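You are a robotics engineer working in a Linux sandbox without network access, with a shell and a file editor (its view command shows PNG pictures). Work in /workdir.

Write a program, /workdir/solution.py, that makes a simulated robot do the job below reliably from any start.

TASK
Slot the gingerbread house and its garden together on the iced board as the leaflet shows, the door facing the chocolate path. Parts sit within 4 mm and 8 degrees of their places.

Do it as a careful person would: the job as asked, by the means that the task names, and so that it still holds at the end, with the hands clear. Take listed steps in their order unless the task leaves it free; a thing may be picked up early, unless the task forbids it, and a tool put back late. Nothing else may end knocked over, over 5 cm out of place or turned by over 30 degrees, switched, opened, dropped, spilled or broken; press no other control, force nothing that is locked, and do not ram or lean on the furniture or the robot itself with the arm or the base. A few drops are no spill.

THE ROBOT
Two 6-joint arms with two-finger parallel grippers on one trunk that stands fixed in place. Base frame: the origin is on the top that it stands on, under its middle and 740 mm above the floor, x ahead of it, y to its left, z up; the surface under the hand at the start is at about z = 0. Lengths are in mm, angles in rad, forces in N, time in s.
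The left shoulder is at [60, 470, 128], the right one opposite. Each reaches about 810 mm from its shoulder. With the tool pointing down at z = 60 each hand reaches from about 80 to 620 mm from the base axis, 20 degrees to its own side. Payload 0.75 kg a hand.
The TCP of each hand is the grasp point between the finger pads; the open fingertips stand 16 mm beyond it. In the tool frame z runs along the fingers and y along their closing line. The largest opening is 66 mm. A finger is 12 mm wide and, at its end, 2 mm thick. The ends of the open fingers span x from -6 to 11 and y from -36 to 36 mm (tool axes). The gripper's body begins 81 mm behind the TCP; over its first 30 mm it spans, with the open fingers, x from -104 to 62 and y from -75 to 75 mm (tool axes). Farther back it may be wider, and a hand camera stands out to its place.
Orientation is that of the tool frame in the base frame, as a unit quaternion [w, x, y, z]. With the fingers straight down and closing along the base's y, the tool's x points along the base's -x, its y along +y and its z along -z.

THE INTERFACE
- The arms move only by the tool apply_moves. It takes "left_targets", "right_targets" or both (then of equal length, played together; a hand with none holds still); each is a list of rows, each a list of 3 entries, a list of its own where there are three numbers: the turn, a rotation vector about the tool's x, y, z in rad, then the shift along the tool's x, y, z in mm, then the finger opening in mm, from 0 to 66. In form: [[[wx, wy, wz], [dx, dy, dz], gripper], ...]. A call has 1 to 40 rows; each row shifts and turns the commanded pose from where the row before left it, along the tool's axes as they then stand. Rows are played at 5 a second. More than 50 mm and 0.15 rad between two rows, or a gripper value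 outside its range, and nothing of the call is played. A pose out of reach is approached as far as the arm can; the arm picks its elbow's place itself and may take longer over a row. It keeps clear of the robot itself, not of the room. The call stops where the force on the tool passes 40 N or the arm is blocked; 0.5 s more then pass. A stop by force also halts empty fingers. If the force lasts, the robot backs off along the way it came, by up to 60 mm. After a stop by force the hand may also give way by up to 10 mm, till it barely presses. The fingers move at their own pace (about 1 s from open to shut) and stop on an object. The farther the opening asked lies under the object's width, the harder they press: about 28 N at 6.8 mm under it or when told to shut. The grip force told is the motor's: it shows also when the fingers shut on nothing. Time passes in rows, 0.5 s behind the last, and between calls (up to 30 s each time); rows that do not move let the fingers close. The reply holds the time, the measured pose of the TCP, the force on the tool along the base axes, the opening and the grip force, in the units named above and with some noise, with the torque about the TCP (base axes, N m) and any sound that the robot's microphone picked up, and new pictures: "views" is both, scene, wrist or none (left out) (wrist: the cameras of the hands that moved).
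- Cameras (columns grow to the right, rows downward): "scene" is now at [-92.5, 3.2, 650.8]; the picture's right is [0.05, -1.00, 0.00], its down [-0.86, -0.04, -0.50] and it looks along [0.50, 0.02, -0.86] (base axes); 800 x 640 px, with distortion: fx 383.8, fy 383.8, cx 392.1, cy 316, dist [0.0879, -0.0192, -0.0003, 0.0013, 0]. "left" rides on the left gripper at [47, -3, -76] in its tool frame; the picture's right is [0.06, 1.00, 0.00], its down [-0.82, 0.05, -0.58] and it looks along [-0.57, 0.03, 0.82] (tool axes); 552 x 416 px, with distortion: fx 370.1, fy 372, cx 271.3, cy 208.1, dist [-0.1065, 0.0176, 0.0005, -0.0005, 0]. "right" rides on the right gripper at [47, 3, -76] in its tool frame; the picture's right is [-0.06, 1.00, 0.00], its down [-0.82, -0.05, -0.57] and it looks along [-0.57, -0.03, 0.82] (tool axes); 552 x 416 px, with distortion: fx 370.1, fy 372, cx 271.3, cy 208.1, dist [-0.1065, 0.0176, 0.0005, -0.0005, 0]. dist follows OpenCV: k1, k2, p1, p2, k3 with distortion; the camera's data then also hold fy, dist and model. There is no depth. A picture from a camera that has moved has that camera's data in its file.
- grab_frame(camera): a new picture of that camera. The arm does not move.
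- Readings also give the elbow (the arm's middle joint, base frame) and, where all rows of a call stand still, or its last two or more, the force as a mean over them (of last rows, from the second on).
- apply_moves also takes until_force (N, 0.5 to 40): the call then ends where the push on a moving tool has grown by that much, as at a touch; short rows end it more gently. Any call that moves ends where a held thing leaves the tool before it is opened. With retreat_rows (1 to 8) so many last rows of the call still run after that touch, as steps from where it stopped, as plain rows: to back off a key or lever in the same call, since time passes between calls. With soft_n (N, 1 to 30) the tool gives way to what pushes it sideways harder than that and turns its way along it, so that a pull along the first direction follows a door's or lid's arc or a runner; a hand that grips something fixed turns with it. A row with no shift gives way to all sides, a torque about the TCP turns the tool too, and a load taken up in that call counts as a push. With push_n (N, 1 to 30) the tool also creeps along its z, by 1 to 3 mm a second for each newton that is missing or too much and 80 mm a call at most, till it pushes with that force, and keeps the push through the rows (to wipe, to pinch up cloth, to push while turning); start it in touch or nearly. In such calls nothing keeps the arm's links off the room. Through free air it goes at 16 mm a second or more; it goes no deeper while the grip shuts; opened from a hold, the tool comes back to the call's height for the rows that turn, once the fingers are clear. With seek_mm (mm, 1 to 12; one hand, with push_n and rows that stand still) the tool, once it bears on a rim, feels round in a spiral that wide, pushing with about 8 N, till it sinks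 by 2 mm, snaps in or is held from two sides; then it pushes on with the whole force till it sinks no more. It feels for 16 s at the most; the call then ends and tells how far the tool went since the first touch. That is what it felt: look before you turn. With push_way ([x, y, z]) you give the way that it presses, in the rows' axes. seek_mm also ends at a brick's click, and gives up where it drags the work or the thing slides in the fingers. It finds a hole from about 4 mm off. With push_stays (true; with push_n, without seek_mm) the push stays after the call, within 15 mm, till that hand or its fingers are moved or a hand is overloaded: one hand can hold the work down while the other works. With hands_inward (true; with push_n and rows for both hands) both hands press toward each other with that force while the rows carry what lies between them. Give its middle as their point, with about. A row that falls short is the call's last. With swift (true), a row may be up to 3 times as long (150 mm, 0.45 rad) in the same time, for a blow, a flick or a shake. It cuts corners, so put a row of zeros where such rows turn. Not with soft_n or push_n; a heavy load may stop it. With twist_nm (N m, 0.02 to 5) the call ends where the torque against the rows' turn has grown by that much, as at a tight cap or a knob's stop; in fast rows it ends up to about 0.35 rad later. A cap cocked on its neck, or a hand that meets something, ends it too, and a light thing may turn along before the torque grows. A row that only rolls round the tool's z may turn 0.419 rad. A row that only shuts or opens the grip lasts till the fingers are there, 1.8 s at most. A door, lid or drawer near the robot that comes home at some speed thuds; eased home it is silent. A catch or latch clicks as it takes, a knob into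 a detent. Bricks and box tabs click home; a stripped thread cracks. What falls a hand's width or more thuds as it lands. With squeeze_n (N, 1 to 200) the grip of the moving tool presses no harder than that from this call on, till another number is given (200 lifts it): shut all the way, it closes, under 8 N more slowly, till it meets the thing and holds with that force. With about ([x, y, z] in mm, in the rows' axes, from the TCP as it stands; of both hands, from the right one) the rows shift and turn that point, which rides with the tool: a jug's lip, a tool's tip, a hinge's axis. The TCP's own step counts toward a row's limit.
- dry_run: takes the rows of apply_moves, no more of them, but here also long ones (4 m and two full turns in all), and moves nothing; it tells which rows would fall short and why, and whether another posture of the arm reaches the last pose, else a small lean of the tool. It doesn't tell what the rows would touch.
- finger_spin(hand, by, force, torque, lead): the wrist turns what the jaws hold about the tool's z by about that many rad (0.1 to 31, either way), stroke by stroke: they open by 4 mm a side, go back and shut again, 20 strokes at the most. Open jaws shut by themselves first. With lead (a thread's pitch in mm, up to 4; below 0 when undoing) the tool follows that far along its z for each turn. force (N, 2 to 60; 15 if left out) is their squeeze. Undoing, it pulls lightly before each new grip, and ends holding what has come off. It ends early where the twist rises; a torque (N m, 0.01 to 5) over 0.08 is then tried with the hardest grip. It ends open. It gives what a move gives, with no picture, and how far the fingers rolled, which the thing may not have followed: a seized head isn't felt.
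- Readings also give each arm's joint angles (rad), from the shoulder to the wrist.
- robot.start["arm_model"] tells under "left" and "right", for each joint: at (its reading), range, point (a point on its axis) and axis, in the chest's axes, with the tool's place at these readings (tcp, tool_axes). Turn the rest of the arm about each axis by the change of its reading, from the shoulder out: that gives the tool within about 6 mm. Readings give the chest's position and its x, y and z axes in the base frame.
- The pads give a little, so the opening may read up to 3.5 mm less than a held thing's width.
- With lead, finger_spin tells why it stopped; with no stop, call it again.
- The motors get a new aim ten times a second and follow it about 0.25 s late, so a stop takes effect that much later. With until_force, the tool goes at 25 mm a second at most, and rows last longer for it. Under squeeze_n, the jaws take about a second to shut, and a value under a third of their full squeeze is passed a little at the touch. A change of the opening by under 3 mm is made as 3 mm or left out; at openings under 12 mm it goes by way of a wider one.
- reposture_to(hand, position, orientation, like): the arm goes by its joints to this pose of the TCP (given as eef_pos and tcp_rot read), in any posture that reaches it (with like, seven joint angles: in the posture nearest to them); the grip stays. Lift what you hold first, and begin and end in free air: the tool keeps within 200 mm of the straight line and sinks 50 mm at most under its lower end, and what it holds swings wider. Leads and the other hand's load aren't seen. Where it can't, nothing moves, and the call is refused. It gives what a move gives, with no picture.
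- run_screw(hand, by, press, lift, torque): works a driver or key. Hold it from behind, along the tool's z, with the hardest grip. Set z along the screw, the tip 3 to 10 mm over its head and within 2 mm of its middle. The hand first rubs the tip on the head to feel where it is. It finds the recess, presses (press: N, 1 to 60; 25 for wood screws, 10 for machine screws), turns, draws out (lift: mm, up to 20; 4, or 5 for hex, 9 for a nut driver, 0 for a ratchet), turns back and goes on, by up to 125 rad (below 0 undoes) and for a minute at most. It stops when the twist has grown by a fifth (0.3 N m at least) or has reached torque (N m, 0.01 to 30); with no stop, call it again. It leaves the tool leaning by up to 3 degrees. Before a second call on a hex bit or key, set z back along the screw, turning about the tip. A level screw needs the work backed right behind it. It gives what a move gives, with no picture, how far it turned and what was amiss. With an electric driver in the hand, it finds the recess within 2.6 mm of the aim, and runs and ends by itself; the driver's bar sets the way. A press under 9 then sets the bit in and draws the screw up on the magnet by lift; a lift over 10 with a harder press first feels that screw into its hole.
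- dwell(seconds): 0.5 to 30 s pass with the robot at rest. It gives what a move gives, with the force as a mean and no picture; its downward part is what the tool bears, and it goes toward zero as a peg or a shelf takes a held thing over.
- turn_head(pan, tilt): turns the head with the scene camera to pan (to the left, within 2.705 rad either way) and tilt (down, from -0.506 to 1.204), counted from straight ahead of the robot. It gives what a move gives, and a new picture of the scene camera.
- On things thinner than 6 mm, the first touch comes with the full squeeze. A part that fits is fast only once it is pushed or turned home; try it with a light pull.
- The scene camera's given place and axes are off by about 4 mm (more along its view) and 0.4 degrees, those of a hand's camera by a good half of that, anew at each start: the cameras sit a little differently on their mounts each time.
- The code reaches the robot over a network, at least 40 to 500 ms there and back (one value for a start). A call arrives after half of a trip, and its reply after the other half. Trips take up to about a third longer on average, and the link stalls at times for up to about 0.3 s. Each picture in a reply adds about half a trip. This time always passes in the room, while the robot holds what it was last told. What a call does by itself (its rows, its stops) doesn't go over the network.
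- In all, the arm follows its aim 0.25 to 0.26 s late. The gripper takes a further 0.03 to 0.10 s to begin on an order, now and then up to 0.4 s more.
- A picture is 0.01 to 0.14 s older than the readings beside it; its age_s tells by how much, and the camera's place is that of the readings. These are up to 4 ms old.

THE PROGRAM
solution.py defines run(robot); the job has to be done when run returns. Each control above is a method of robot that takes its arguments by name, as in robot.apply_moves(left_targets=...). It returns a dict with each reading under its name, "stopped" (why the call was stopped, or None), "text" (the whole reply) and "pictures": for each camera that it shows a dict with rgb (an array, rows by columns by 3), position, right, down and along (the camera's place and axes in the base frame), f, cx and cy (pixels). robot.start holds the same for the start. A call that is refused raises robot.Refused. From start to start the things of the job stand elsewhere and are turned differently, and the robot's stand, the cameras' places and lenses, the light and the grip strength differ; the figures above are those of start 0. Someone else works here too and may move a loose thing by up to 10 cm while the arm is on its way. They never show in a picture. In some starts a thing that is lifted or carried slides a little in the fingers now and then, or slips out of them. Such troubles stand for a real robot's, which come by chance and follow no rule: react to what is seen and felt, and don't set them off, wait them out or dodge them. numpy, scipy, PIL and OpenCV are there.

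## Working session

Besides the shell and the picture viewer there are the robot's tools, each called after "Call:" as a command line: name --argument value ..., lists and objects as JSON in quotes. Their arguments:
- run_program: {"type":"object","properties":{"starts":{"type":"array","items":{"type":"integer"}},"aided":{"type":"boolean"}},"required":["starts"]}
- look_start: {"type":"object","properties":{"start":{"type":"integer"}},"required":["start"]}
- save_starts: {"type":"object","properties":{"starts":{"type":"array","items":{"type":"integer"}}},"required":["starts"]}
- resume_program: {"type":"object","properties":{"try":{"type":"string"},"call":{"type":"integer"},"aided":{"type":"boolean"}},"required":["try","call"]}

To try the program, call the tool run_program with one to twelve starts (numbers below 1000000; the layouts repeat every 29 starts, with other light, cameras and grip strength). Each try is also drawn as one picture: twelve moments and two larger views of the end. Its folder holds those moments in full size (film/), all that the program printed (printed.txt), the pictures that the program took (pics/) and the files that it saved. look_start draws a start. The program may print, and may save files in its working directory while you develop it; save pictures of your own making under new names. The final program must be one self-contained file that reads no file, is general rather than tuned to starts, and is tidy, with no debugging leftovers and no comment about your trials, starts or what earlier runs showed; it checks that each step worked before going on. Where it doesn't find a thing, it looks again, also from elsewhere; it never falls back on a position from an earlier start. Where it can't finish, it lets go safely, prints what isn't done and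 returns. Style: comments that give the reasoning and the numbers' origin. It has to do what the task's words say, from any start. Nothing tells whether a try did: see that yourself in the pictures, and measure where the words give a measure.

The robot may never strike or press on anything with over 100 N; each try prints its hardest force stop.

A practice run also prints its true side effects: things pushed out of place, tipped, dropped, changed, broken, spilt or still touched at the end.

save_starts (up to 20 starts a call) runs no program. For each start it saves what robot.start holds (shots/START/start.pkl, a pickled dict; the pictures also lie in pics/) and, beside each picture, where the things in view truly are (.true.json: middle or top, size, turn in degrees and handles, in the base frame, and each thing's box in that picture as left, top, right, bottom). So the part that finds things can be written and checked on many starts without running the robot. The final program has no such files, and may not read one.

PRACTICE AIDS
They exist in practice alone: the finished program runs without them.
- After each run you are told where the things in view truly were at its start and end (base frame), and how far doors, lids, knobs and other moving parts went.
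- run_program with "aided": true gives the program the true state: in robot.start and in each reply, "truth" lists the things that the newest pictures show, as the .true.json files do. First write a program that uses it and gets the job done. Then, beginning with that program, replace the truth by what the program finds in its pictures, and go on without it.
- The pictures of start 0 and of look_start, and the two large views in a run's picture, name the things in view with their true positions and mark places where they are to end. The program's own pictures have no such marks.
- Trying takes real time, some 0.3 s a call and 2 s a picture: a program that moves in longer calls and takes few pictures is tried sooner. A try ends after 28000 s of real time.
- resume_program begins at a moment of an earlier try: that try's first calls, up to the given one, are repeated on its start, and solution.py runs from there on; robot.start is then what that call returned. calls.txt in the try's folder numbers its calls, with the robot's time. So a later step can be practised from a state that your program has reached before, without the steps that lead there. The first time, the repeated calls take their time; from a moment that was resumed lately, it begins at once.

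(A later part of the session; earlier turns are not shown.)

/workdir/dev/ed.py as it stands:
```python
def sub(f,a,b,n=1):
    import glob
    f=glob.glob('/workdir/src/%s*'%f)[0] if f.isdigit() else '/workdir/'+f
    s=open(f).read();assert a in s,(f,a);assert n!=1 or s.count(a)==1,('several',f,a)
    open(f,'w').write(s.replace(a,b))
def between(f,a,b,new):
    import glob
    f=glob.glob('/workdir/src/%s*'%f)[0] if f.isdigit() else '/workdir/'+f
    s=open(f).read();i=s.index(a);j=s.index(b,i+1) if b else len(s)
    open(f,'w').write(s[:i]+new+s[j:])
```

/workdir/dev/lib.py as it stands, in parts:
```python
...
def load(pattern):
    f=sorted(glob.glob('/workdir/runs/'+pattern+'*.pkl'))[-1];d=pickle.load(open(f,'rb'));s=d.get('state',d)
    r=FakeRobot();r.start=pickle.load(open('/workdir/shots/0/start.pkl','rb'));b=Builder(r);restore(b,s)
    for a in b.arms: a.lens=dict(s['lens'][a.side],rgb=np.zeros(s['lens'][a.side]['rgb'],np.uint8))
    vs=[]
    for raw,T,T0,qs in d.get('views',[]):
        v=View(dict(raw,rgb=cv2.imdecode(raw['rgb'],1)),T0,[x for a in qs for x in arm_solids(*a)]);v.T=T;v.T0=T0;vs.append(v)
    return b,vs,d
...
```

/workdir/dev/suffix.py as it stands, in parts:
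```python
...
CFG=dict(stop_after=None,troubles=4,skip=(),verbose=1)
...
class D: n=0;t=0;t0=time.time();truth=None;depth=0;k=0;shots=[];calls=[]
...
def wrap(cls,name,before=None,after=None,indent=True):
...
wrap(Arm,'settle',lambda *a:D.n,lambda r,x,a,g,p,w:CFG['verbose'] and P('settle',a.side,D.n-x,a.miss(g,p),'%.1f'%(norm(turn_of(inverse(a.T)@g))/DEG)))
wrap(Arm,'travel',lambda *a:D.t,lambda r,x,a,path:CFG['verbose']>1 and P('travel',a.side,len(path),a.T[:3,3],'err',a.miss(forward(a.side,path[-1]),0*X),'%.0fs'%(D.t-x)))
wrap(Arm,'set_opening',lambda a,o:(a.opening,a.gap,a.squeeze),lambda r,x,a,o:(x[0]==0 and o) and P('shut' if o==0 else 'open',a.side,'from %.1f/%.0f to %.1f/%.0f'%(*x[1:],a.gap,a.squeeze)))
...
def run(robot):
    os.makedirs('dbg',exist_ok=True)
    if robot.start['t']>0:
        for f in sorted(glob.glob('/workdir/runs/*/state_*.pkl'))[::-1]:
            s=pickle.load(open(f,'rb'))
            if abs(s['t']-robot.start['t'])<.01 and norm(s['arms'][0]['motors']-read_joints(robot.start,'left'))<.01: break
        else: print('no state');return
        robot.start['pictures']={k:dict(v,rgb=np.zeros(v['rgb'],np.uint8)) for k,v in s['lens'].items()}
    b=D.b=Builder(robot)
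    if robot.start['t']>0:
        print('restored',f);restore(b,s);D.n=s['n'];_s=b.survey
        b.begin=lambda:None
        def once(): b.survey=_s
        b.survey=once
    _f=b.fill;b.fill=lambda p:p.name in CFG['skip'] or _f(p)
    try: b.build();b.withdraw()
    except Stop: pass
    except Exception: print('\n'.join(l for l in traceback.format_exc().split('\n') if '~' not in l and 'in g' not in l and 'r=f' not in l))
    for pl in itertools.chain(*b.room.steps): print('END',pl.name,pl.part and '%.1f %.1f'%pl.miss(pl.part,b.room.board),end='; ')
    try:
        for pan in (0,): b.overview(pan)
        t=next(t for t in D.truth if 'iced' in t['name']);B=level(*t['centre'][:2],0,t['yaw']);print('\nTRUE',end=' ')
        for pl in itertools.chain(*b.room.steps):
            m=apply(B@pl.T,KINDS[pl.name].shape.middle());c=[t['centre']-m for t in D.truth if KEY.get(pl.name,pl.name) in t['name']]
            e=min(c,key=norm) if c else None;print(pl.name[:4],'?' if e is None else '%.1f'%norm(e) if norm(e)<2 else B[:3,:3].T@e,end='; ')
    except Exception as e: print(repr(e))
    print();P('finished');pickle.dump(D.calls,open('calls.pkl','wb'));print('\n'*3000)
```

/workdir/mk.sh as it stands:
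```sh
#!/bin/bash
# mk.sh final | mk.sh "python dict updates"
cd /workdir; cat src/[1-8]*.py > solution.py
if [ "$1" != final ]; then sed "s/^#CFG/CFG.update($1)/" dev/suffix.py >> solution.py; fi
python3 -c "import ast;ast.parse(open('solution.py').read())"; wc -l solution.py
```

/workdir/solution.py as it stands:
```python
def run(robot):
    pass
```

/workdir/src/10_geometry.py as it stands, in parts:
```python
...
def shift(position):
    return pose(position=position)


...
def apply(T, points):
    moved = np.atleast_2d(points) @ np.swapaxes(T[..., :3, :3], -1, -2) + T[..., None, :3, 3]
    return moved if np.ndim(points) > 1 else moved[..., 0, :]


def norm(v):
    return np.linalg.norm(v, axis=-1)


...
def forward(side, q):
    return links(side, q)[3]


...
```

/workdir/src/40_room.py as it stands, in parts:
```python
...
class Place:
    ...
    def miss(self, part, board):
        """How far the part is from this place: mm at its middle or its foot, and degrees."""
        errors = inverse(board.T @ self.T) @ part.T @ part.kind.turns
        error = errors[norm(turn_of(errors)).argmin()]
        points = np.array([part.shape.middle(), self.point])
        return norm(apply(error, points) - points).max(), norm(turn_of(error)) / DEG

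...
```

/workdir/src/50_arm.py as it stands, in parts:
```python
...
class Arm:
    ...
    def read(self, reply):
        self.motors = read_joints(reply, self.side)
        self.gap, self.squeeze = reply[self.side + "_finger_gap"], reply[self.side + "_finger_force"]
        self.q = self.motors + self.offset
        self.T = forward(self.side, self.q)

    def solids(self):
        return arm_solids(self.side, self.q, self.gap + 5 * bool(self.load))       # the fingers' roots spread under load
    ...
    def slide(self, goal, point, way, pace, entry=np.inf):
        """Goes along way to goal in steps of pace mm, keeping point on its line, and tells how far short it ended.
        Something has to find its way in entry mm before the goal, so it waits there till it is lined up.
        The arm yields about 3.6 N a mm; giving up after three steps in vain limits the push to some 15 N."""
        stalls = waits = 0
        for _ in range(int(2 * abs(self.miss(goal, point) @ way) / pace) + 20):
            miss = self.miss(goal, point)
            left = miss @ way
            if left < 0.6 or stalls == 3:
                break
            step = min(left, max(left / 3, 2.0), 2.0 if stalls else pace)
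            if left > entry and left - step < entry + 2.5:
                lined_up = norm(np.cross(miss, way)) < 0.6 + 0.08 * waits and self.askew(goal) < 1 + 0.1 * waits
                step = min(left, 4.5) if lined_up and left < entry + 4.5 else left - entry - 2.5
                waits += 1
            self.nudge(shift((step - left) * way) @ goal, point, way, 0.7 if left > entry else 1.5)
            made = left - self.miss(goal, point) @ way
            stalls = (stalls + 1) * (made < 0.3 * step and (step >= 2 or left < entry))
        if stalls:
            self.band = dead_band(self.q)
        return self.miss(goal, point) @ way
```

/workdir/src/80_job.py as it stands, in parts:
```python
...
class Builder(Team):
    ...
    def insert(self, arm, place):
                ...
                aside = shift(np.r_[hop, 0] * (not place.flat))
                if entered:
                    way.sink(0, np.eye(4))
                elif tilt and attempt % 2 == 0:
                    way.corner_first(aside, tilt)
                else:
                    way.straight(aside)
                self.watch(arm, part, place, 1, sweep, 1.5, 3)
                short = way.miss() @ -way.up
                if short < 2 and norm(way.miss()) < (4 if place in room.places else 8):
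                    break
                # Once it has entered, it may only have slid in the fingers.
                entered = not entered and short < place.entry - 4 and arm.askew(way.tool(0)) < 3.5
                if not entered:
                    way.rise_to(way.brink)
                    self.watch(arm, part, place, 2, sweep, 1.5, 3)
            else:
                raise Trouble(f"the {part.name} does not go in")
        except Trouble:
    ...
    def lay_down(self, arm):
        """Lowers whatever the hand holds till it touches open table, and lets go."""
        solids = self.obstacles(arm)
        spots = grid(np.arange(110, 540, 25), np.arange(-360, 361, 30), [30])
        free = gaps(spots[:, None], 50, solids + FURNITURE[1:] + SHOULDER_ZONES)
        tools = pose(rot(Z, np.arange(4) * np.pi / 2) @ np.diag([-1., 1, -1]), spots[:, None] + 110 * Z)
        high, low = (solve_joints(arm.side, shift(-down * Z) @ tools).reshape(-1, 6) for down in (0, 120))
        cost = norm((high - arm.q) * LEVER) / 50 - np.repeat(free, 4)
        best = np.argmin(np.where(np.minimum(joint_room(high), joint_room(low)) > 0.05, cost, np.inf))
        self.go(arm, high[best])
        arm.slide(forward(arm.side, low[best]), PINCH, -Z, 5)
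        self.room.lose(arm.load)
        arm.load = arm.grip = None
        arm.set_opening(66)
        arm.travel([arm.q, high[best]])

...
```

```bash
cd /workdir && cat > tmp/e.py <<'E'
from ed import *
sub('50','''        self.q = self.motors + self.offset
        self.T = forward(self.side, self.q)

    def solids''','''        self.upthrust = reply[self.side + "_ft_force"][2]
        self.q = self.motors + self.offset
        self.T = forward(self.side, self.q)

    def solids''')
sub('50','''        The arm yields about 3.6 N a mm; giving up after three steps in vain limits the push to some 15 N."""
        stalls = waits = 0''','''        It gives up after three steps in vain, and sooner where it bears down: 4 N of the reading are
        friction, a part slips into its slot at under 10, and a roof panel cracks at about 20."""
        stalls = strain = waits = 0''')
sub('50','if left < 0.6 or stalls == 3:','if left < 0.6 or stalls == 3 or strain > 4:')
sub('50','''        if stalls:
            self.band''','''            strain = (strain + self.upthrust - 10) * (self.upthrust > 10 and way[2] < -0.5 and made < 0.6 * step)
        if stalls or strain:
            self.band''')
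sub('80','''                short = way.miss() @ -way.up
                if short < 2 and norm(way.miss()) < (4 if place in room.places else 8):
                    break''','''                # Where try after try ends alike, the measure is more likely to be off than the part.
                short = way.miss() @ -way.up
                if short < min(2 + 0.8 * attempt, 4.5) and norm(way.miss()) < (4 + attempt if place in room.places else 8):
                    break''')
sub('80','''        """Lowers whatever the hand holds till it touches open table, and lets go."""''','''        """Lowers whatever the hand holds to 2 mm over open table, and lets go."""''')
sub('80','''        arm.slide(forward(arm.side, low[best]), PINCH, -Z, 5)
''','''        lowest = min(apply(arm.load.T, arm.load.shape.skin)[:, 2].min(), apply(arm.T, FINGER_TIP)[:, 2].min())
        arm.slide(shift((2 - lowest) * Z) @ arm.T, PINCH, -Z, 5)
''')
E
./py tmp/e.py && ./mk.sh "verbose=0,stop_after=6,troubles=3"
```

```text
2491 solution.py
```

Call:
resume_program --try "073_start65" --call 431

```text
start 65: the program ran to its end; ended at 1033 s after 25 calls; force stops 0; side effects: none; picture: runs/076_start65/film.png
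truly, at the start (base frame, mm): iced house board middle [315.0, -4.0, 13.0], turned -1.0 degrees; gingerbread side wall middle [313.0, 364.0, 54.0], turned -98.0 degrees; door gable middle [363.0, 357.0, 67.0], turned -98.0 degrees; gingerbread roof panel middle [265.0, -325.0, 32.0], turned 0.0 degrees; biscuit tree middle [397.0, 231.0, 56.0], turned -98.0 degrees; biscuit fence middle [415.0, -197.0, 33.0], turned -90.0 degrees; lollipop middle [310.0, -169.0, 45.0], turned -90.0 degrees; gingerbread side wall middle [264.0, 370.0, 54.0], turned -98.0 degrees; window gable middle [412.0, 350.0, 67.0], turned -98.0 degrees; gingerbread roof panel middle [385.0, -325.0, 32.0], turned 0.0 degrees; biscuit tree middle [347.0, 238.0, 56.0], turned -98.0 degrees; biscuit fence middle [365.0, -197.0, 33.0], turned -90.0 degrees; lollipop middle [268.0, -135.0, 11.0], turned -119.0 degrees; gingerbread chimney middle [483.0, -150.0, 19.0], turned 9.0 degrees; gingerbread man middle [298.0, 245.0, 54.0], turned -98.0 degrees; biscuit snowman middle [248.0, 251.0, 54.0], turned -98.0 degrees
truly, at the end (base frame, mm): iced house board middle [315.0, -4.0, 13.0], turned -1.0 degrees; gingerbread side wall middle [270.0, 31.0, 60.0], turned -91.0 degrees; door gable middle [315.0, -9.0, 85.0], turned 179.0 degrees; gingerbread roof panel middle [259.0, -351.0, 32.0], turned -3.0 degrees; biscuit tree middle [397.0, 231.0, 56.0], turned -98.0 degrees; biscuit fence middle [414.0, -230.0, 33.0], turned -92.0 degrees; lollipop middle [310.0, -198.0, 45.0], turned -92.0 degrees; gingerbread side wall middle [360.0, 30.0, 60.0], turned 90.0 degrees; window gable middle [316.0, 70.0, 85.0], turned 0.0 degrees; gingerbread roof panel middle [378.0, -356.0, 32.0], turned -2.0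 degrees; biscuit tree middle [347.0, 238.0, 56.0], turned -98.0 degrees; biscuit fence middle [363.0, -229.0, 33.0], turned -92.0 degrees; lollipop middle [268.0, -143.0, 5.0], turned -108.0 degrees; gingerbread chimney middle [483.0, -150.0, 19.0], turned 9.0 degrees; gingerbread man middle [298.0, 245.0, 54.0], turned -98.0 degrees; biscuit snowman middle [248.0, 251.0, 54.0], turned -98.0 degrees
```

```bash
cd /workdir; grep -v '^$' runs/076_start65/printed.txt | cut -c1-220 | head -60
```

```text
restored /workdir/runs/073_start65/state_0431.pkl
 432  987  298s  overview
 432  987  303s  route lollipop None inf   5s
 432  987  305s  DRAG [ 267.4 -139.6   10. ] ('right', array([-0.,  0., -1.]), array([-179. ,  -18.8,    0. ]))
 438 1011  311s  pin lollipop True 0.86/72 moved [ 0.6  0.  -0.7] [0.7 1.7 0.1] 
Traceback (most recent call last):
  File "solution.py", line 2480, in run
    try: b.build();b.withdraw()
  File "solution.py", line 2303, in build
    self.clear_board()
  File "solution.py", line 2267, in clear_board
    self.persist(lambda: len(strays()) <= count, lambda: self.carry(place, strays(), aside=True))
  File "solution.py", line 2251, in persist
    step()
  File "solution.py", line 2267, in <lambda>
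    self.persist(lambda: len(strays()) <= count, lambda: self.carry(place, strays(), aside=True))
  File "solution.py", line 2212, in carry
    elif not any(self.drag(part) or self.shove_tray(part) for part in parts if part.kind.lies(part.T)):
  File "solution.py", line 2212, in <genexpr>
    elif not any(self.drag(part) or self.shove_tray(part) for part in parts if part.kind.lies(part.T)):
  File "solution.py", line 2162, in drag
    arm.travel(path, push_n=DRAG_PRESS, push_way=(-arm.T[2, :3]).tolist())
TypeError: <lambda>() got an unexpected keyword argument 'push_n'
END wall 1.0 0.3; END wall 1.9 0.1; END door gable 1.2 0.7; END window gable 1.2 0.5; END roof panel None; END roof panel None; END chimney None; END tree None; END tree None; END man None; END snowman None; END lollipop
 456 1033  317s  finished
```

```bash
cd /workdir && cat > tmp/e.py <<'E'
from ed import *
sub('dev/suffix.py',"wrap(Arm,'travel',lambda *a:D.t,lambda r,x,a,path:CFG['verbose']>1 and","wrap(Arm,'travel',lambda *a,**k:D.t,lambda r,x,a,path,**k:(k or CFG['verbose']>1) and")
sub('dev/suffix.py',"'err',a.miss(forward(a.side,path[-1]),0*X),'%.0fs'%(D.t-x)))","'err',a.miss(forward(a.side,path[-1]),0*X),'%.0fs'%(D.t-x),D.last['text'][:300].replace('\\n','|') if k else ''))")
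E
./py tmp/e.py && ./mk.sh "verbose=0,stop_after=6,troubles=3"
```

```text
2491 solution.py
```

Call:
resume_program --try "073_start65" --call 431

```text
start 65: the program ran to its end; ended at 1408 s after 249 calls; force stops 0; side effects: none; picture: runs/077_start65/film.png
truly, at the start (base frame, mm): iced house board middle [315.0, -4.0, 13.0], turned -1.0 degrees; gingerbread side wall middle [313.0, 364.0, 54.0], turned -98.0 degrees; door gable middle [363.0, 357.0, 67.0], turned -98.0 degrees; gingerbread roof panel middle [265.0, -325.0, 32.0], turned 0.0 degrees; biscuit tree middle [397.0, 231.0, 56.0], turned -98.0 degrees; biscuit fence middle [415.0, -197.0, 33.0], turned -90.0 degrees; lollipop middle [310.0, -169.0, 45.0], turned -90.0 degrees; gingerbread side wall middle [264.0, 370.0, 54.0], turned -98.0 degrees; window gable middle [412.0, 350.0, 67.0], turned -98.0 degrees; gingerbread roof panel middle [385.0, -325.0, 32.0], turned 0.0 degrees; biscuit tree middle [347.0, 238.0, 56.0], turned -98.0 degrees; biscuit fence middle [365.0, -197.0, 33.0], turned -90.0 degrees; lollipop middle [268.0, -135.0, 11.0], turned -119.0 degrees; gingerbread chimney middle [483.0, -150.0, 19.0], turned 9.0 degrees; gingerbread man middle [298.0, 245.0, 54.0], turned -98.0 degrees; biscuit snowman middle [248.0, 251.0, 54.0], turned -98.0 degrees
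truly, at the end (base frame, mm): iced house board middle [315.0, -4.0, 13.0], turned -1.0 degrees; gingerbread side wall middle [271.0, 32.0, 60.0], turned -91.0 degrees; door gable middle [315.0, -9.0, 85.0], turned 179.0 degrees; gingerbread roof panel middle [270.0, 33.0, 127.0], turned 179.0 degrees; biscuit tree middle [397.0, 231.0, 56.0], turned -98.0 degrees; biscuit fence middle [414.0, -230.0, 33.0], turned -92.0 degrees; lollipop middle [310.0, -198.0, 45.0], turned -92.0 degrees; gingerbread side wall middle [361.0, 30.0, 60.0], turned 89.0 degrees; window gable middle [317.0, 71.0, 85.0], turned -1.0 degrees; gingerbread roof panel middle [362.0, 31.0, 127.0], turned -1.0 degrees; biscuit tree middle [347.0, 238.0, 56.0], turned -98.0 degrees; biscuit fence middle [363.0, -229.0, 33.0], turned -92.0 degrees; lollipop middle [128.0, -172.0, 5.0], turned 29.0 degrees; gingerbread chimney middle [483.0, -150.0, 19.0], turned 9.0 degrees; gingerbread man middle [298.0, 245.0, 54.0], turned -98.0 degrees; biscuit snowman middle [248.0, 251.0, 54.0], turned -98.0 degrees
```

```bash
cd /workdir; grep -v '^$' runs/077_start65/printed.txt | cut -c1-420 | head -70
```

```text
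restored /workdir/runs/073_start65/state_0431.pkl
 432  987    2s  overview
 432  987    6s  route lollipop None inf   5s
 432  987    8s  DRAG [ 267.4 -139.6   10. ] ('right', array([-0.,  0., -1.]), array([-179. ,  -18.8,    0. ]))
 438 1011   15s  pin lollipop True 0.86/72 moved [ 0.5 -0.1 -0.7] [0.5 1.8 0.2] 
 454 1034   22s  travel right 8 [ 118.7 -159.1   15.7] err [-3.3 -3.8 15.8] 5s t: 1033.9|left_eef_pos: [299.2, 395.2, 291.7]|left_tcp_rot: [0.004, 0.003, 1.0, 0.021]|left_ft_force: [1.7, -0.4, 0.1]|left_moment: [-0.01, -0.02, -0.03]|left_finger_gap: 25.4|left_finger_force: 0.1|left_joint angles: [0.335, -0.335, 0.0, 1.703, -0.044, 1.778, 0.319]|left_elbow: [20.2, 484.0, 430.8]
 456 1037   23s  LOSE lollipop
 458 1042   26s  fitting board True [314.4  -6.8] -0.8 0.89/633
 458 1042   26s  fitting leaflet True [ 516.1 -292.9] -93.0 0.58/630
 458 1042   27s  fitting rack True [362.4 354.9] -97.5 0.69/637
 458 1042   27s  fitting tray True [ 363.6 -231.4] -92.7 0.62/426
 458 1042   27s  overview
 458 1042   27s  identify at [ 280.2 -149.9   15. ]
 462 1052   29s   open right from 0.0/18 to 65.7/0
 465 1056   33s   find lollipop 0.85 [ 266.8 -146.3    4.7]  2s
 466 1060   35s  overview
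 466 1060   53s  route lollipop right 13.6 [-1.  4. 33.] w6 z[ 0.3 -1.   0. ] b24 ('via', True, array([ 143.2, -211.6,    3.3])) 18s
 466 1060   53s  TAKE right lollipop [-1.  4. 33.] w6 z[ 0.3 -1.   0. ] b24
 471 1093   61s   pin lollipop True 0.93/66 moved [ 0.8 -0.7 -0.3] [ 0.5 -0.9 -0.6] 
 483 1106   65s   slide right 41 in 10, short 2.5, aside 1.3 f [-4.5, -4.1, 16.2]
 504 1137   75s   GRASP right w6.5 in 21: from 8.3 to 5.9/9
 513 1146   79s  INSERT right lollipop [-168.1 -207.3    3.3]
 522 1172   92s    pin lollipop True  moved [-2.8 -4.4 -1.4] [-0.5 -1.3  1.3] 
 522 1172   92s   measured 0.73/80 0.61/72 0.77/74 board 0.00/0 0.99/32 0.00/0 off goal [-1.  -2.8 22.1] [-2.2 -1.   1.6] miss 22.3 2.9 cams 3.0 0.9 3.6
 533 1185   99s    pin lollipop True  moved [ 3.   3.  -0.6] [ 2.5 -1.9 -0.6] 
 533 1185   99s   measured 0.81/82 0.57/76 board 0.00/0 0.98/23 off goal [3.3 2.  0.3] [ 2.3 -1.9 -0.7] miss 3.9 3.1 cams 1.6 1.3
 536 1190  100s   open right from 5.9/9 to 13.9/0
 545 1199  104s    pin lollipop True  moved [-0.1  1.9 -0. ] [-0.2  0.5 -0.3] 
 545 1199  104s   measured 0.85/70 0.69/98 board 0.00/0 0.97/22 off goal [2.5 3.4 0.2] [ 0.3 -0.2 -1. ] miss 4.3 1.1 cams 1.0 1.0
 546 1201  105s  overview
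 546 1201  106s  route roof panel right 6.1 [50.  0. 20.] w20 z[-0.4  0.7 -0.5] b30  1s
 546 1201  107s  route roof panel right 2.3 [50.  0. 20.] w20 z[ 0.   0.7 -0.7] b30  0s
 546 1201  107s  TAKE right roof panel [50.  0. 20.] w20 z[ 0.   0.7 -0.7] b30
 552 1218  112s   pin roof panel True 0.71/323 moved [ 0.7  2.8 -1.4] [-0.8 -0.1  0.6] 
 568 1238  119s   GRASP right w20.0 in 5: from 20.9 to 18.7/7
 576 1246  123s  INSERT right roof panel [  0.8  35.  142.4]
 582 1267  137s    pin roof panel True  moved [ 1.8 -1.8 -2.3] [-0.   1.6 -0.3] 
 582 1267  137s   measured 0.51/211 0.59/377 0.70/338 board 0.00/1 0.92/44 0.96/70 off goal [24.3 -3.9 20.2] [-1.6  0.9  0.4] miss 31.7 1.8 cams 4.8 1.0 1.0
 599 1290  154s    pin roof panel True  moved [-2.2 -4.1 -0. ] [ 0.2 -0.6  0. ] 
 599 1290  154s   measured 0.54/219 0.72/464 board 0.00/4 0.97/63 off goal [-2.5 -4.4 -0.9] [-0.2 -0.7 -0.4] miss 5.8 0.8 cams 9.5 0.4
 602 1295  158s    pin roof panel True  moved [ 0.1  0.1 -0. ] [-0.   0.1  0. ] 
 602 1295  158s   measured 0.54/217 0.71/459 board 0.00/4 0.96/53 off goal [-2.2 -4.3 -0.8] [-0.2 -0.7 -0.6] miss 5.8 0.8 cams 9.3 0.4
 605 1299  160s   open right from 18.7/7 to 36.7/0
 615 1310  165s    pin roof panel True  moved [1.7 5.1 0.5] [ 0.4  0.8 -0. ] 
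 615 1310  165s   measured 0.66/311 0.73/527 board 1.00/13 0.97/50 off goal [-0.4  1.2  0.4] [ 0.1  0.1 -0.6] miss 0.4 0.2 cams 2.2 0.5
 616 1312  166s  overview
 616 1312  167s  route roof panel right 1.9 [50.  0. 17.] w20 z[ 0.  0. -1.] b30  1s
 616 1312  167s  TAKE right roof panel [50.  0. 17.] w20 z[ 0.  0. -1.] b30
 618 1320  170s   pin roof panel True 0.65/260 moved [ 1.1  0.9 -0.1] [ 0.2 -0.5  0. ] 
 635 1340  175s   GRASP right w20.0 in 5: from 20.7 to 18.7/7
 643 1348  179s  INSERT right roof panel [ -0.8  35.  142.4]
 649 1369  191s    pin roof panel True  moved [ 0.2 -1.9 -3.3] [ 0.8 -0.5  0.6] 
 649 1369  192s   measured 0.61/188 0.74/353 0.73/371 board 0.74/8 0.95/46 0.88/27 off goal [-22.   -3.7  20.1] [0.4 0.4 0.5] miss 30.1 1.1 cams 4.8 0.3 1.1
 667 1391  209s    pin roof panel True  moved [ 1.1 -2.5  0.4] [ 0.9 -0.2 -0.9] 
 667 1391  209s   measured 0.59/178 0.73/404 board 0.00/0 0.93/85 off goal [ 0.4 -2.9  0.3] [0.9 0.8 1. ] miss 4.7 1.2 cams 7.4 0.5
 670 1396  212s   open right from 18.7/7 to 36.7/0
 678 1404  215s    pin roof panel True  moved [ 0.2  4.8 -1.2] [-0.9 -0.9 -0.5] 
 678 1404  215s   measured 0.75/237 0.78/499 board 0.98/18 0.94/85 off goal [0.4 2.7 0.2] [ 0.1 -0.   0.6] miss 1.4 0.4 cams 1.3 0.3
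 679 1406  217s  overview
END wall 1.0 0.3; END wall 1.9 0.1; END door gable 2.2 0.7; END window gable 1.9 1.2; END roof panel 0.4 0.2; END roof panel 1.4 0.4; END chimney None; END tree None; END tree None; END man None; END snowman None; END lollipop None; END lollipop None; END fence None; END fence None; TypeError("'NoneType' object is not iterable")
 680 1408  218s  finished
```

```bash
cd /workdir && cat > tmp/e.py <<'E'
from ed import *
sub('dev/suffix.py',"    _f=b.fill;b.fill=lambda p:p.name in CFG['skip'] or _f(p)\n","""    _f=b.fill
    def fill(p):
        if CFG['skip']=='all': raise Stop
        return p.name in CFG['skip'] or _f(p)
    b.fill=fill
""")
sub('dev/suffix.py',"D.last['text'][:300].replace('\\n','|') if k else ''","[l for l in D.last['text'].split('\\n') if not l.startswith(('left_','right_','t:','chest','head'))] if k else ''")
E
./py tmp/e.py && ./mk.sh "verbose=0,skip='all',troubles=3"
```

```text
2495 solution.py
```

Call:
resume_program --try "073_start67" --call 61

```text
start 67: the program ran to its end; ended at 1083 s after 443 calls; force stops 0; side effects: none; picture: runs/078_start67/film.png
truly, at the start (base frame, mm): iced house board middle [329.0, 41.0, 13.0], turned -94.0 degrees; gingerbread side wall middle [324.0, 395.0, 54.0], turned -83.0 degrees; door gable middle [373.0, 401.0, 67.0], turned -83.0 degrees; gingerbread roof panel middle [265.0, -325.0, 32.0], turned 0.0 degrees; biscuit tree middle [437.0, 287.0, 56.0], turned -83.0 degrees; biscuit fence middle [415.0, -197.0, 33.0], turned -90.0 degrees; lollipop middle [461.0, -252.0, 5.0], turned 3.0 degrees; gingerbread side wall middle [274.0, 389.0, 54.0], turned -83.0 degrees; window gable middle [423.0, 407.0, 67.0], turned -83.0 degrees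; gingerbread roof panel middle [401.0, -369.0, 32.0], turned -23.0 degrees; biscuit tree middle [387.0, 282.0, 56.0], turned -83.0 degrees; biscuit fence middle [365.0, -197.0, 33.0], turned -90.0 degrees; lollipop middle [324.0, -131.0, 5.0], turned 106.0 degrees; gingerbread chimney middle [459.0, -171.0, 23.0], turned -94.0 degrees; gingerbread man middle [337.0, 276.0, 54.0], turned -83.0 degrees; biscuit snowman middle [288.0, 270.0, 54.0], turned -83.0 degrees
truly, at the end (base frame, mm): iced house board middle [329.0, 41.0, 13.0], turned -94.0 degrees; door gable middle [373.0, 401.0, 67.0], turned -83.0 degrees; gingerbread roof panel middle [265.0, -325.0, 32.0], turned 0.0 degrees; biscuit tree middle [437.0, 287.0, 56.0], turned -83.0 degrees; biscuit fence middle [415.0, -197.0, 33.0], turned -90.0 degrees; lollipop middle [461.0, -252.0, 5.0], turned 3.0 degrees; gingerbread side wall middle [274.0, 389.0, 54.0], turned -83.0 degrees; window gable middle [423.0, 407.0, 67.0], turned -83.0 degrees; gingerbread roof panel middle [401.0, -369.0, 32.0], turned -23.0 degrees; biscuit tree middle [387.0, 282.0, 56.0], turned -83.0 degrees; biscuit fence middle [365.0, -197.0, 33.0], turned -90.0 degrees; lollipop middle [125.0, -30.0, 5.0], turned 119.0 degrees; gingerbread chimney middle [459.0, -171.0, 23.0], turned -94.0 degrees; gingerbread man middle [337.0, 276.0, 54.0], turned -83.0 degrees; biscuit snowman middle [288.0, 270.0, 54.0], turned -83.0 degrees; roof rack middle [325.0, -277.0, 9.0], turned -90.0 degrees
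```

Call:
resume_program --try "073_start69" --call 58

```text
start 69: the program ran to its end; ended at 604 s after 187 calls; force stops 0; side effects: none; picture: runs/079_start69/film.png
truly, at the start (base frame, mm): iced house board middle [320.0, 45.0, 13.0], turned -86.0 degrees; gingerbread side wall middle [299.0, 396.0, 54.0], turned -86.0 degrees; door gable middle [349.0, 399.0, 67.0], turned -86.0 degrees; gingerbread roof panel middle [265.0, -325.0, 32.0], turned 0.0 degrees; biscuit tree middle [407.0, 282.0, 56.0], turned -86.0 degrees; biscuit fence middle [415.0, -197.0, 33.0], turned -90.0 degrees; lollipop middle [284.0, -133.0, 5.0], turned 106.0 degrees; gingerbread side wall middle [249.0, 392.0, 54.0], turned -86.0 degrees; window gable middle [399.0, 402.0, 67.0], turned -86.0 degrees; gingerbread roof panel middle [385.0, -325.0, 32.0], turned 0.0 degrees; biscuit tree middle [357.0, 279.0, 56.0], turned -86.0 degrees; biscuit fence middle [365.0, -197.0, 33.0], turned -90.0 degrees; lollipop middle [467.0, -259.0, 5.0], turned 6.0 degrees; gingerbread chimney middle [489.0, -132.0, 19.0], turned -138.0 degrees; gingerbread man middle [307.0, 276.0, 54.0], turned -86.0 degrees; biscuit snowman middle [257.0, 273.0, 54.0], turned -86.0 degrees
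truly, at the end (base frame, mm): iced house board middle [320.0, 45.0, 13.0], turned -86.0 degrees; gingerbread side wall middle [299.0, 396.0, 54.0], turned -86.0 degrees; door gable middle [349.0, 399.0, 67.0], turned -86.0 degrees; gingerbread roof panel middle [265.0, -325.0, 32.0], turned 0.0 degrees; biscuit tree middle [407.0, 282.0, 56.0], turned -86.0 degrees; biscuit fence middle [415.0, -197.0, 33.0], turned -90.0 degrees; lollipop middle [134.0, -121.0, 5.0], turned 79.0 degrees; gingerbread side wall middle [249.0, 392.0, 54.0], turned -86.0 degrees; window gable middle [399.0, 402.0, 67.0], turned -86.0 degrees; gingerbread roof panel middle [385.0, -325.0, 32.0], turned 0.0 degrees; biscuit tree middle [357.0, 279.0, 56.0], turned -86.0 degrees; biscuit fence middle [365.0, -197.0, 33.0], turned -90.0 degrees; lollipop middle [467.0, -259.0, 5.0], turned 6.0 degrees; gingerbread chimney middle [489.0, -132.0, 19.0], turned -138.0 degrees; gingerbread man middle [307.0, 276.0, 54.0], turned -86.0 degrees; biscuit snowman middle [257.0, 273.0, 54.0], turned -86.0 degrees
```

```bash
cd /workdir; for r in 078_start67 079_start69; do grep -v '^$' runs/$r/printed.txt | grep -v -E "fitting|overview|measured" | cut -c1-250 | head -50; done
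```

```text
restored /workdir/runs/073_start67/state_0061.pkl
  62  268   74s  route lollipop None inf   4s
  62  268   75s  DRAG [ 326.5 -129.7    3.4] ('right', array([-0., -0., -1.]), array([-210.,    0.,    0.]))
  67  288   81s  pin lollipop True 0.86/88 moved [-0.7  1.6 -0.1] [ 1.  -0.1 -0.4] 
  83  306   87s  slide right 49 in 11, short 3.1, aside 0.3 f [-1.6, -2.5, 11.0]
  84  312   89s  travel right 9 [ 138.8 -118.2   17.2] err [-7.7 -3.8  6.8] 6s ["right joints allow a turn about the tool's z of: [4.712, -1.222]"]
  86  314   90s  LOSE lollipop
  88  322   94s  identify at [ 324.7 -121.    15. ]
  92  331   96s   open right from 0.0/0 to 65.9/0
  95  340  101s   find lollipop 0.88 [ 311.8 -127.4    4.1]  2s
  96  343  104s  route lollipop None inf   1s
  96  343  105s  DRAG [ 311.8 -127.4    4.1] ('right', array([ 0.1,  0.1, -1. ]), array([-199.7,   10.5,    0. ]))
 101  359  109s  pin lollipop True 0.82/74 moved [-0.9  0.3 -0.4] [-0.4  1.  -0.3] 
 118  378  115s  slide right 51 in 13, short 3.8, aside 1.5 f [0.0, 0.4, 10.8]
 119  383  117s  travel right 8 [ 142.7 -111.    18.9] err [-7.3 -2.3  6.4] 5s ["right joints allow a turn about the tool's z of: [1.396, -4.712]"]
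 121  386  118s  LOSE lollipop
 123  391  121s  identify at [ 319.3 -121.    15. ]
 127  400  123s   open right from 0.8/0 to 65.7/0
 130  409  129s   find lollipop 0.87 [ 307.4 -126.3    2.9]  2s
 131  412  132s  route lollipop None inf   1s
 131  412  133s  DRAG [ 307.4 -126.3    2.9] ('right', array([-0., -0., -1.]), array([-190.,    0.,    0.]))
 136  423  136s  pin lollipop True 0.88/92 moved [-1.5  0.8  0.1] [-0.3  0.3 -0.4] 
 153  442  141s  slide right 50 in 12, short 3.8, aside 0.5 f [0.3, 0.5, 11.4]
 154  447  143s  travel right 8 [ 140.2 -118.1   17. ] err [-8.1 -2.6  7.2] 5s ["right joints allow a turn about the tool's z of: [4.712, -1.396]"]
 156  450  144s  LOSE lollipop
 158  458  147s  identify at [ 298.2 -119.6   15. ]
 162  466  149s   open right from 0.0/20 to 65.9/0
 165  473  153s   find lollipop 0.81 [ 285.2 -125.3    3.2]  2s
 166  476  156s  route lollipop None inf   1s
 166  476  157s  DRAG [ 285.2 -125.3    3.2] ('right', array([ 0. ,  0.2, -1. ]), array([-170.,    0.,    0.]))
 171  491  161s  pin lollipop True 0.87/96 moved [-1.2  1.5  0.3] [ 2.8  0.5 -0.9] 
 188  510  167s  slide right 50 in 12, short 3.5, aside 1.8 f [0.2, -1.2, 11.9]
 189  514  168s  travel right 7 [ 136.9 -120.8   17.5] err [-6.  -1.3  6.4] 5s ["right joints allow a turn about the tool's z of: [4.712, -1.222]"]
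 191  517  169s  LOSE lollipop
 193  525  172s  identify at [ 294.4 -119.2   15. ]
 197  534  174s   open right from 0.0/0 to 65.9/0
 200  540  178s   find lollipop 0.81 [ 280.8 -125.2    3.3]  2s
 201  543  181s  route lollipop None inf   1s
 201  543  182s  DRAG [ 280.8 -125.2    3.3] ('right', array([ 0. ,  0.2, -1. ]), array([-169.8,    8.9,    0. ]))
 206  559  186s  pin lollipop True 0.87/98 moved [-1.   0.9  0.3] [ 3.   0.5 -0.4] 
 223  577  191s  slide right 51 in 12, short 3.7, aside 1.3 f [0.8, -1.9, 14.5]
 224  582  192s  travel right 7 [ 133.1 -111.3   17.5] err [-6.5 -2.6  6.5] 5s ["right joints allow a turn about the tool's z of: [4.712, -1.396]"]
 226  584  193s  LOSE lollipop
 228  592  196s  identify at [ 292. -119.   15.]
 232  601  198s   open right from 0.0/0 to 65.5/0
 235  606  202s   find lollipop 0.82 [ 277.8 -124.1    3.3]  2s
 236  610  204s  route lollipop None inf   1s
 236  610  205s  DRAG [ 277.8 -124.1    3.3] ('right', array([ 0. ,  0.2, -1. ]), array([-159.8,   -8.4,    0. ]))
 241  625  209s  pin lollipop True 0.89/96 moved [-1.   1.2  0.3] [ 2.2  0.4 -0.8] 
 260  646  216s  slide right 50 in 13, short 3.3, aside 1.2 f [1.8, -1.8, 15.8]
restored /workdir/runs/073_start69/state_0058.pkl
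  59  235   61s  route lollipop None inf   4s
  59  235   62s  DRAG [ 288.6 -131.3    6.2] ('right', array([-0., -0., -1.]), array([69.6,  7.3,  0. ]))
  65  257   68s  pin lollipop True 0.87/76 moved [-0.3  0.1 -0.6] [0.6 1.6 0.6] 
  82  276   74s  slide right 50 in 12, short 2.9, aside 0.4 f [-1.1, -1.7, 9.9]
  83  279   75s  travel right 4 [ 373.  -118.3   14.7] err [0.2 1.2 8.8] 3s ["right joints allow a turn about the tool's z of: [5.236, -0.698]"]
  85  282   76s  LOSE lollipop
  87  290   79s  identify at [ 320.9 -119.8   15. ]
  91  300   82s   open right from 0.0/26 to 66.0/0
  94  308   87s   find lollipop 0.75 [ 309.  -129.5    6.1]  2s
  95  312   91s  route lollipop None inf   1s
  95  312   91s  DRAG [ 309.  -129.5    6.1] ('right', array([ 0.,  0., -1.]), array([29.8,  3.1,  0. ]))
 101  332   98s  pin lollipop True 0.85/89 moved [-1.4  1.5 -0.7] [-0.4  1.4  0.2] 
 118  352  105s  slide right 50 in 12, short 2.5, aside 0.7 f [2.6, 4.4, 14.6]
 119  354  105s  travel right 2 [ 352.4 -118.6   20.8] err [0.4 1.4 2.6] 2s ["right joints allow a turn about the tool's z of: [5.236, -0.698]"]
 121  357  106s  LOSE lollipop
 123  365  110s  identify at [ 321.7 -119.3   15. ]
 127  374  112s   open right from 0.0/26 to 65.8/0
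 130  380  117s   find lollipop 0.75 [ 308.7 -129.6    7.2]  2s
 131  383  119s  route lollipop None inf   1s
 131  383  120s  DRAG [ 308.7 -129.6    7.2] ('right', array([ 0.,  0., -1.]), array([39.8,  4.2,  0. ]))
 136  398  125s  pin lollipop True 0.81/68 moved [-1.   2.1 -0.6] [-0.5  2.   1.4] 
 160  426  135s  travel right 3 [ 369.3 -114.6   23.6] err [ 3.6 -1.9  0.4] 2s ["right joints allow a turn about the tool's z of: [2.094, -3.84]"]
 162  429  137s  LOSE lollipop
 164  435  140s  identify at [ 349.7 -117.4   15. ]
 168  444  143s   open right from 0.0/18 to 65.5/0
 171  450  148s   find lollipop 0.73 [ 338.  -124.9    6.5]  2s
 172  453  151s  route lollipop None inf   1s
 172  453  152s  DRAG [ 338.  -124.9    6.5] ('right', array([ 0.,  0., -1.]), array([-219.7,  -11.5,    0. ]))
 177  468  156s  pin lollipop True 0.81/68 moved [-1.4  1.8 -0.8] [-0.9  2.5  2.5] 
 196  494  166s  travel right 9 [ 149.4 -125.3   15.7] err [-6.4 -1.9  7.9] 6s ["right joints allow a turn about the tool's z of: [1.571, -4.363]"]
 198  497  167s  LOSE lollipop
 200  503  170s  identify at [ 252.4 -123.6   15. ]
 204  513  173s   open right from 0.0/26 to 66.0/0
 207  520  178s   find lollipop 0.78 [ 238.  -128.9    3.3]  1s
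 208  523  181s  route lollipop None inf   1s
 208  523  181s  DRAG [ 238.  -128.9    3.3] ('right', array([ 0.,  0., -1.]), array([-120.,    0.,    0.]))
 213  534  185s  pin lollipop True 0.86/65 moved [-0.3  1.3 -0.2] [ 0.1 -0.2  0.7] 
 230  555  192s  slide right 50 in 12, short 2.8, aside 0.5 f [0.9, 0.3, 13.7]
 231  559  194s  travel right 6 [ 149.5 -119.3   24. ] err [-5.1 -3.5 -0.6] 4s ["right joints allow a turn about the tool's z of: [1.571, -4.363]"]
 233  562  195s  LOSE lollipop
 235  567  198s  identify at [ 153.1 -122.6   15. ]
 239  582  203s   open right from 0.0/13 to 66.0/0
 242  593  208s   find lollipop 0.64 [ 137.5 -121.1    5.1]  2s
 244  600  214s   find lollipop 0.68 [ 138.1 -121.1    4.6]  2s
END wall None; END wall None; END door gable None; END window gable None; END roof panel None; END roof panel None; END chimney None; END tree None; END tree None; END man None; END snowman None; END lollipop None; END lollipop None; END fence None; 
 245  604  215s  finished
```

```bash
cd /workdir && cat dev/lib.py; cat tmp/g.py; cat dev/f1.py; ls runs/073_start80/*.pkl | head -40; ls shots/22 shots/22/pics
```

```text
import sys,pickle,glob,time,json
sys.path.insert(0,'/workdir/dev')
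for f in sorted(glob.glob('/workdir/src/[1-8]*.py')): exec(compile(open(f).read(),f,'exec'))
np.set_printoptions(suppress=True,linewidth=200,precision=2)
def overlay(view,things,others=None,s=2,crop=None,robot=False):
    im=cv2.resize(view.rgb,None,fx=s,fy=s,interpolation=cv2.INTER_CUBIC)
    for t in things:
        m=view.visible_marks(t,others if others is not None else things)
        if not len(m): continue
        uv,n,_=view.edges(m,t.T);off,cl=view.match(m,uv,n,2)
        for p,o,c in zip(uv,off,cl):
            col=(0,255,0) if c>0 and abs(o)<.8 else (255,255,0) if c>0 else (255,0,255)
            cv2.circle(im,tuple(np.round(((p+.5)*s-.5)*8).astype(int)),8,col,-1,cv2.LINE_AA,3)
    if robot:
        g=grid(np.arange(0,view.size[0],6),np.arange(0,view.size[1],6));P=np.c_[(g-view.centre)/view.focal,np.ones(len(g))]*900
        for p in g[hidden(P,np.zeros(3),view.robot,1.5)]: cv2.circle(im,tuple((p*s).astype(int)),1,(0,160,255),-1)
    if crop is not None:
        c=view.pixels(apply(inverse(view.T),crop[0]))*s;w,h=crop[1:]
        im=cv2.getRectSubPix(im,(w,h),(float(round(c[0]))+.5*(w%2==0),float(round(c[1]))+.5*(h%2==0)))
    return im
def montage(ims,n,path='/workdir/tmp/m.png'):
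    h=max(i.shape[0] for i in ims);w=max(i.shape[1] for i in ims)
    ims=[cv2.copyMakeBorder(i,0,h-i.shape[0],0,w-i.shape[1],0) for i in ims]
    ims+=[ims[0]*0]*(-len(ims)%n)
    cv2.imwrite(path,np.vstack([np.hstack(ims[i:i+n]) for i in range(0,len(ims),n)])[...,::-1])
def label(im,t):
    im=im.copy();cv2.putText(im,t,(4,16),0,.5,(0,0,0),3);cv2.putText(im,t,(4,16),0,.5,(255,255,0),1);return im
def logview(l):
    side=l['side'];p=l['o']['pictures'][side];o=l['o']
    rs=hand_solids(l['T'],o[side+'_finger_gap'])
    rs=hand_solids(l['Tc']@inverse(camera_pose(p))@read_tool(o,side),o[side+'_finger_gap'])
    if l.get('holder') is not None: rs+=hand_solids(l['holder'],o[('left' if side=='right' else 'right')+'_finger_gap'])
    return View(p,l['Tc'].copy(),rs)
def truth_of(o):
    t=o['truth'];return t['things'] if isinstance(t,dict) else t

LEAF={0:(517,-199,-85),1:(527,-233,-87),2:(516,-236,-90),3:(526,-259,-87),4:(518,-231,-91),5:(514,-301,-86),6:(533,-308,-85),7:(505,-293,-91),8:(513,-254,-96),9:(535,-297,-88),10:(492,-294,-91),11:(518,-285,-92),12:(523,-273,-87),13:(526,-235,-88),14:(524,-247,-95),15:(497,-262,-89),16:(470,-244,-87),17:(510,-232,-94),18:(519,-269,-94),19:(514,-289,-88),20:(461,-283,-91),21:(526,-224,-92),22:(467,-311,-87),23:(505,-288,-81),24:(502,-281,-98),25:(488,-241,-91),26:(497,-293,-89),27:(525,-224,-87),28:(509,-226,-92)}
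def true_room(n):
    tr=json.load(open(f'/workdir/shots/{n}/pics/000_scene.true.json'))['things'];room=Room()
    def named(k): return [t for t in tr if k in t['name']]
    b=named('iced')[0];room.board.T=level(*b['centre'][:2],0,b['yaw'])
    d=named('door')[0];room.rack.T=level(*d['centre'][:2],0,d['yaw'])
    f=min(named('fence'),key=lambda t:t['centre'][0]);room.tray.T=level(*f['centre'][:2],0,f['yaw'])
    x,y,a=LEAF[n];room.leaflet.T=level(x,y,0,a)
    room.fittings=[room.board,room.leaflet,room.rack,room.tray]
    for p,t in zip(room.parts[10:],named('roof')+named('chim')+named('lolli')):
        R=spin(Z,t['yaw'])@spin(X,t['tilt'])
        if p.name=='chimney' and t['tilt']>80 and t['centre'][2]>16: R=spin(Z,t['yaw'])@spin(Y,90)
        p.T=shift(t['centre'])@R@shift(-p.shape.middle())
    for p in room.parts: p.known=True
    return room
def desc(g):
    return '%s w%.0f z%s x%s b%d c%.1f'%(apply(g['T'],PINCH).round(),g['width'],g['T'][:3,2].round(1),g['T'][:3,0].round(1),g['back'],g['cost'])
def why(room,side,part,P,lift,top=3):
    res=[]
    for g in all_grips(part.kind):
        tool=P@g['T'];qs=solve_joints(side,np.array([tool,tool@shift(-g['back']*Z),shift(lift)@tool]))
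        if joint_room(qs[0])<-0.1: continue
        op=np.array([g["width"]+SPARE]*2+[g['width']])
        c=clearance(side,qs,op,solids_of(room.things(part)))
        res.append((min(c.min(),100*joint_room(qs).min()),g,qs,op,c))
    for _,g,qs,op,c in sorted(res,key=lambda r:-r[0])[:top]:
        k=c.argmin();d={t.name:clearance(side,qs[k,None],op[k],t.solids())[0] for t in room.things(part)};d['room']=clearance(side,qs[k,None],op[k],[])[0]-.001
        print('     ',side,desc(g),'gaps',c.round(1),min(d,key=d.get),'room',joint_room(qs).round(2),qs[joint_room(qs).argmin()].round(1))

class FakeRobot: Refused=Exception
_sfx=open('/workdir/dev/suffix.py').read()
exec(_sfx[_sfx.index('def state(b)'):_sfx.index('def keep(')])
def load(pattern):
    f=sorted(glob.glob('/workdir/runs/'+pattern+'*.pkl'))[-1];d=pickle.load(open(f,'rb'));s=d.get('state',d)
    r=FakeRobot();r.start=pickle.load(open('/workdir/shots/0/start.pkl','rb'));b=Builder(r);restore(b,s)
    for a in b.arms: a.lens=dict(s['lens'][a.side],rgb=np.zeros(s['lens'][a.side]['rgb'],np.uint8))
    vs=[]
    for raw,T,T0,qs in d.get('views',[]):
        v=View(dict(raw,rgb=cv2.imdecode(raw['rgb'],1)),T0,[x for a in qs for x in arm_solids(*a)]);v.T=T;v.T0=T0;vs.append(v)
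    return b,vs,d
def dT(A,B,p):
    d=drift(A@inverse(B),p);return '%s %s'%(d[:3],d[3:]/DEG)
from lib import *
for k in '073_start65/state_0066 073_start67/state_0061 073_start69/state_0058 073_start80/state_1222 073_start80/state_1077 073_start85/state_00 073_start60/state_1314'.split():
    b,_,_=load(k);room=b.room
    for p in room.parts:
        if p.name=='lollipop' and p.kind.lies(p.T):
            t=time.time();r=find_drag(room,p);print(k,apply(p.T,p.kind.spot),p.T[:3,2],r and (r[0],r[1][:3,2],r[2]),'%.1fs'%(time.time()-t))
from lib import *
def do(room,place,parts,aside=False):
    s=''
    for leg in range(4):
        t=time.time()
        rs=[(find_route(room,p,place,aside),p) for p in parts()]
        r,p=min(rs,key=lambda x:x[0].cost)
        if r is NO_ROUTE:
            s+='??';p=[p for p in parts() if not p.place][0];break
        s+='%s%.0f%s'%(r.side[0].upper(),r.cost,'' if r.target is place else 't' if r.target.flat else 's')
        if V: print('   ',p.name,r.side,'%.1f'%r.cost,desc(r.grip),(room.board.T@r.target.T)[:3,3],'%.1fs'%(time.time()-t))
        p.T=room.board.T@r.target.T;room.note(p)
        if aside or r.target is place: return s
    if not aside: p.T=room.board.T@place.T;room.note(p)
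    return s
V='v' in sys.argv
if __name__=='__main__':
  for n in [int(a) for a in sys.argv[1:] if a!='v']:
    room=true_room(n);out=[];t=time.time();room.put_in_order()
    for p in room.parts[10:]: room.note(p)
    for p in room.parts[10:]:
        if room.in_the_way(p): out.append('[%s:%s]'%(p.name[:3],do(room,[q for q in room.places if q.name==p.name][0],lambda:[p],True)))
    for k,place in enumerate(room.places):
        out.append(place.name[:3]+':'+do(room,place,lambda:[p for p in room.parts if p.name==place.name and p.place not in room.places[:k]]))
    print(n,' '.join(out),'%.0fs'%(time.time()-t),flush=True)
runs/073_start80/calls.pkl
runs/073_start80/state_0064.pkl
runs/073_start80/state_0153.pkl
runs/073_start80/state_0239.pkl
runs/073_start80/state_0325.pkl
runs/073_start80/state_0410.pkl
runs/073_start80/state_0491.pkl
runs/073_start80/state_0592.pkl
runs/073_start80/state_0656.pkl
runs/073_start80/state_0724.pkl
runs/073_start80/state_0801.pkl
runs/073_start80/state_0874.pkl
runs/073_start80/state_0946.pkl
runs/073_start80/state_1015.pkl
runs/073_start80/state_1077.pkl
runs/073_start80/state_1140.pkl
runs/073_start80/state_1222.pkl
runs/073_start80/state_1227.pkl
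runs/073_start80/state_1229.pkl
runs/073_start80/state_1231.pkl
runs/073_start80/state_1234.pkl
runs/073_start80/state_1337.pkl
runs/073_start80/state_1413.pkl
shots/22:
pics
start.pkl

shots/22/pics:
000_left.json
000_left.png
000_left.true.json
000_right.json
000_right.png
000_right.true.json
000_scene.json
000_scene.png
000_scene.true.json
```

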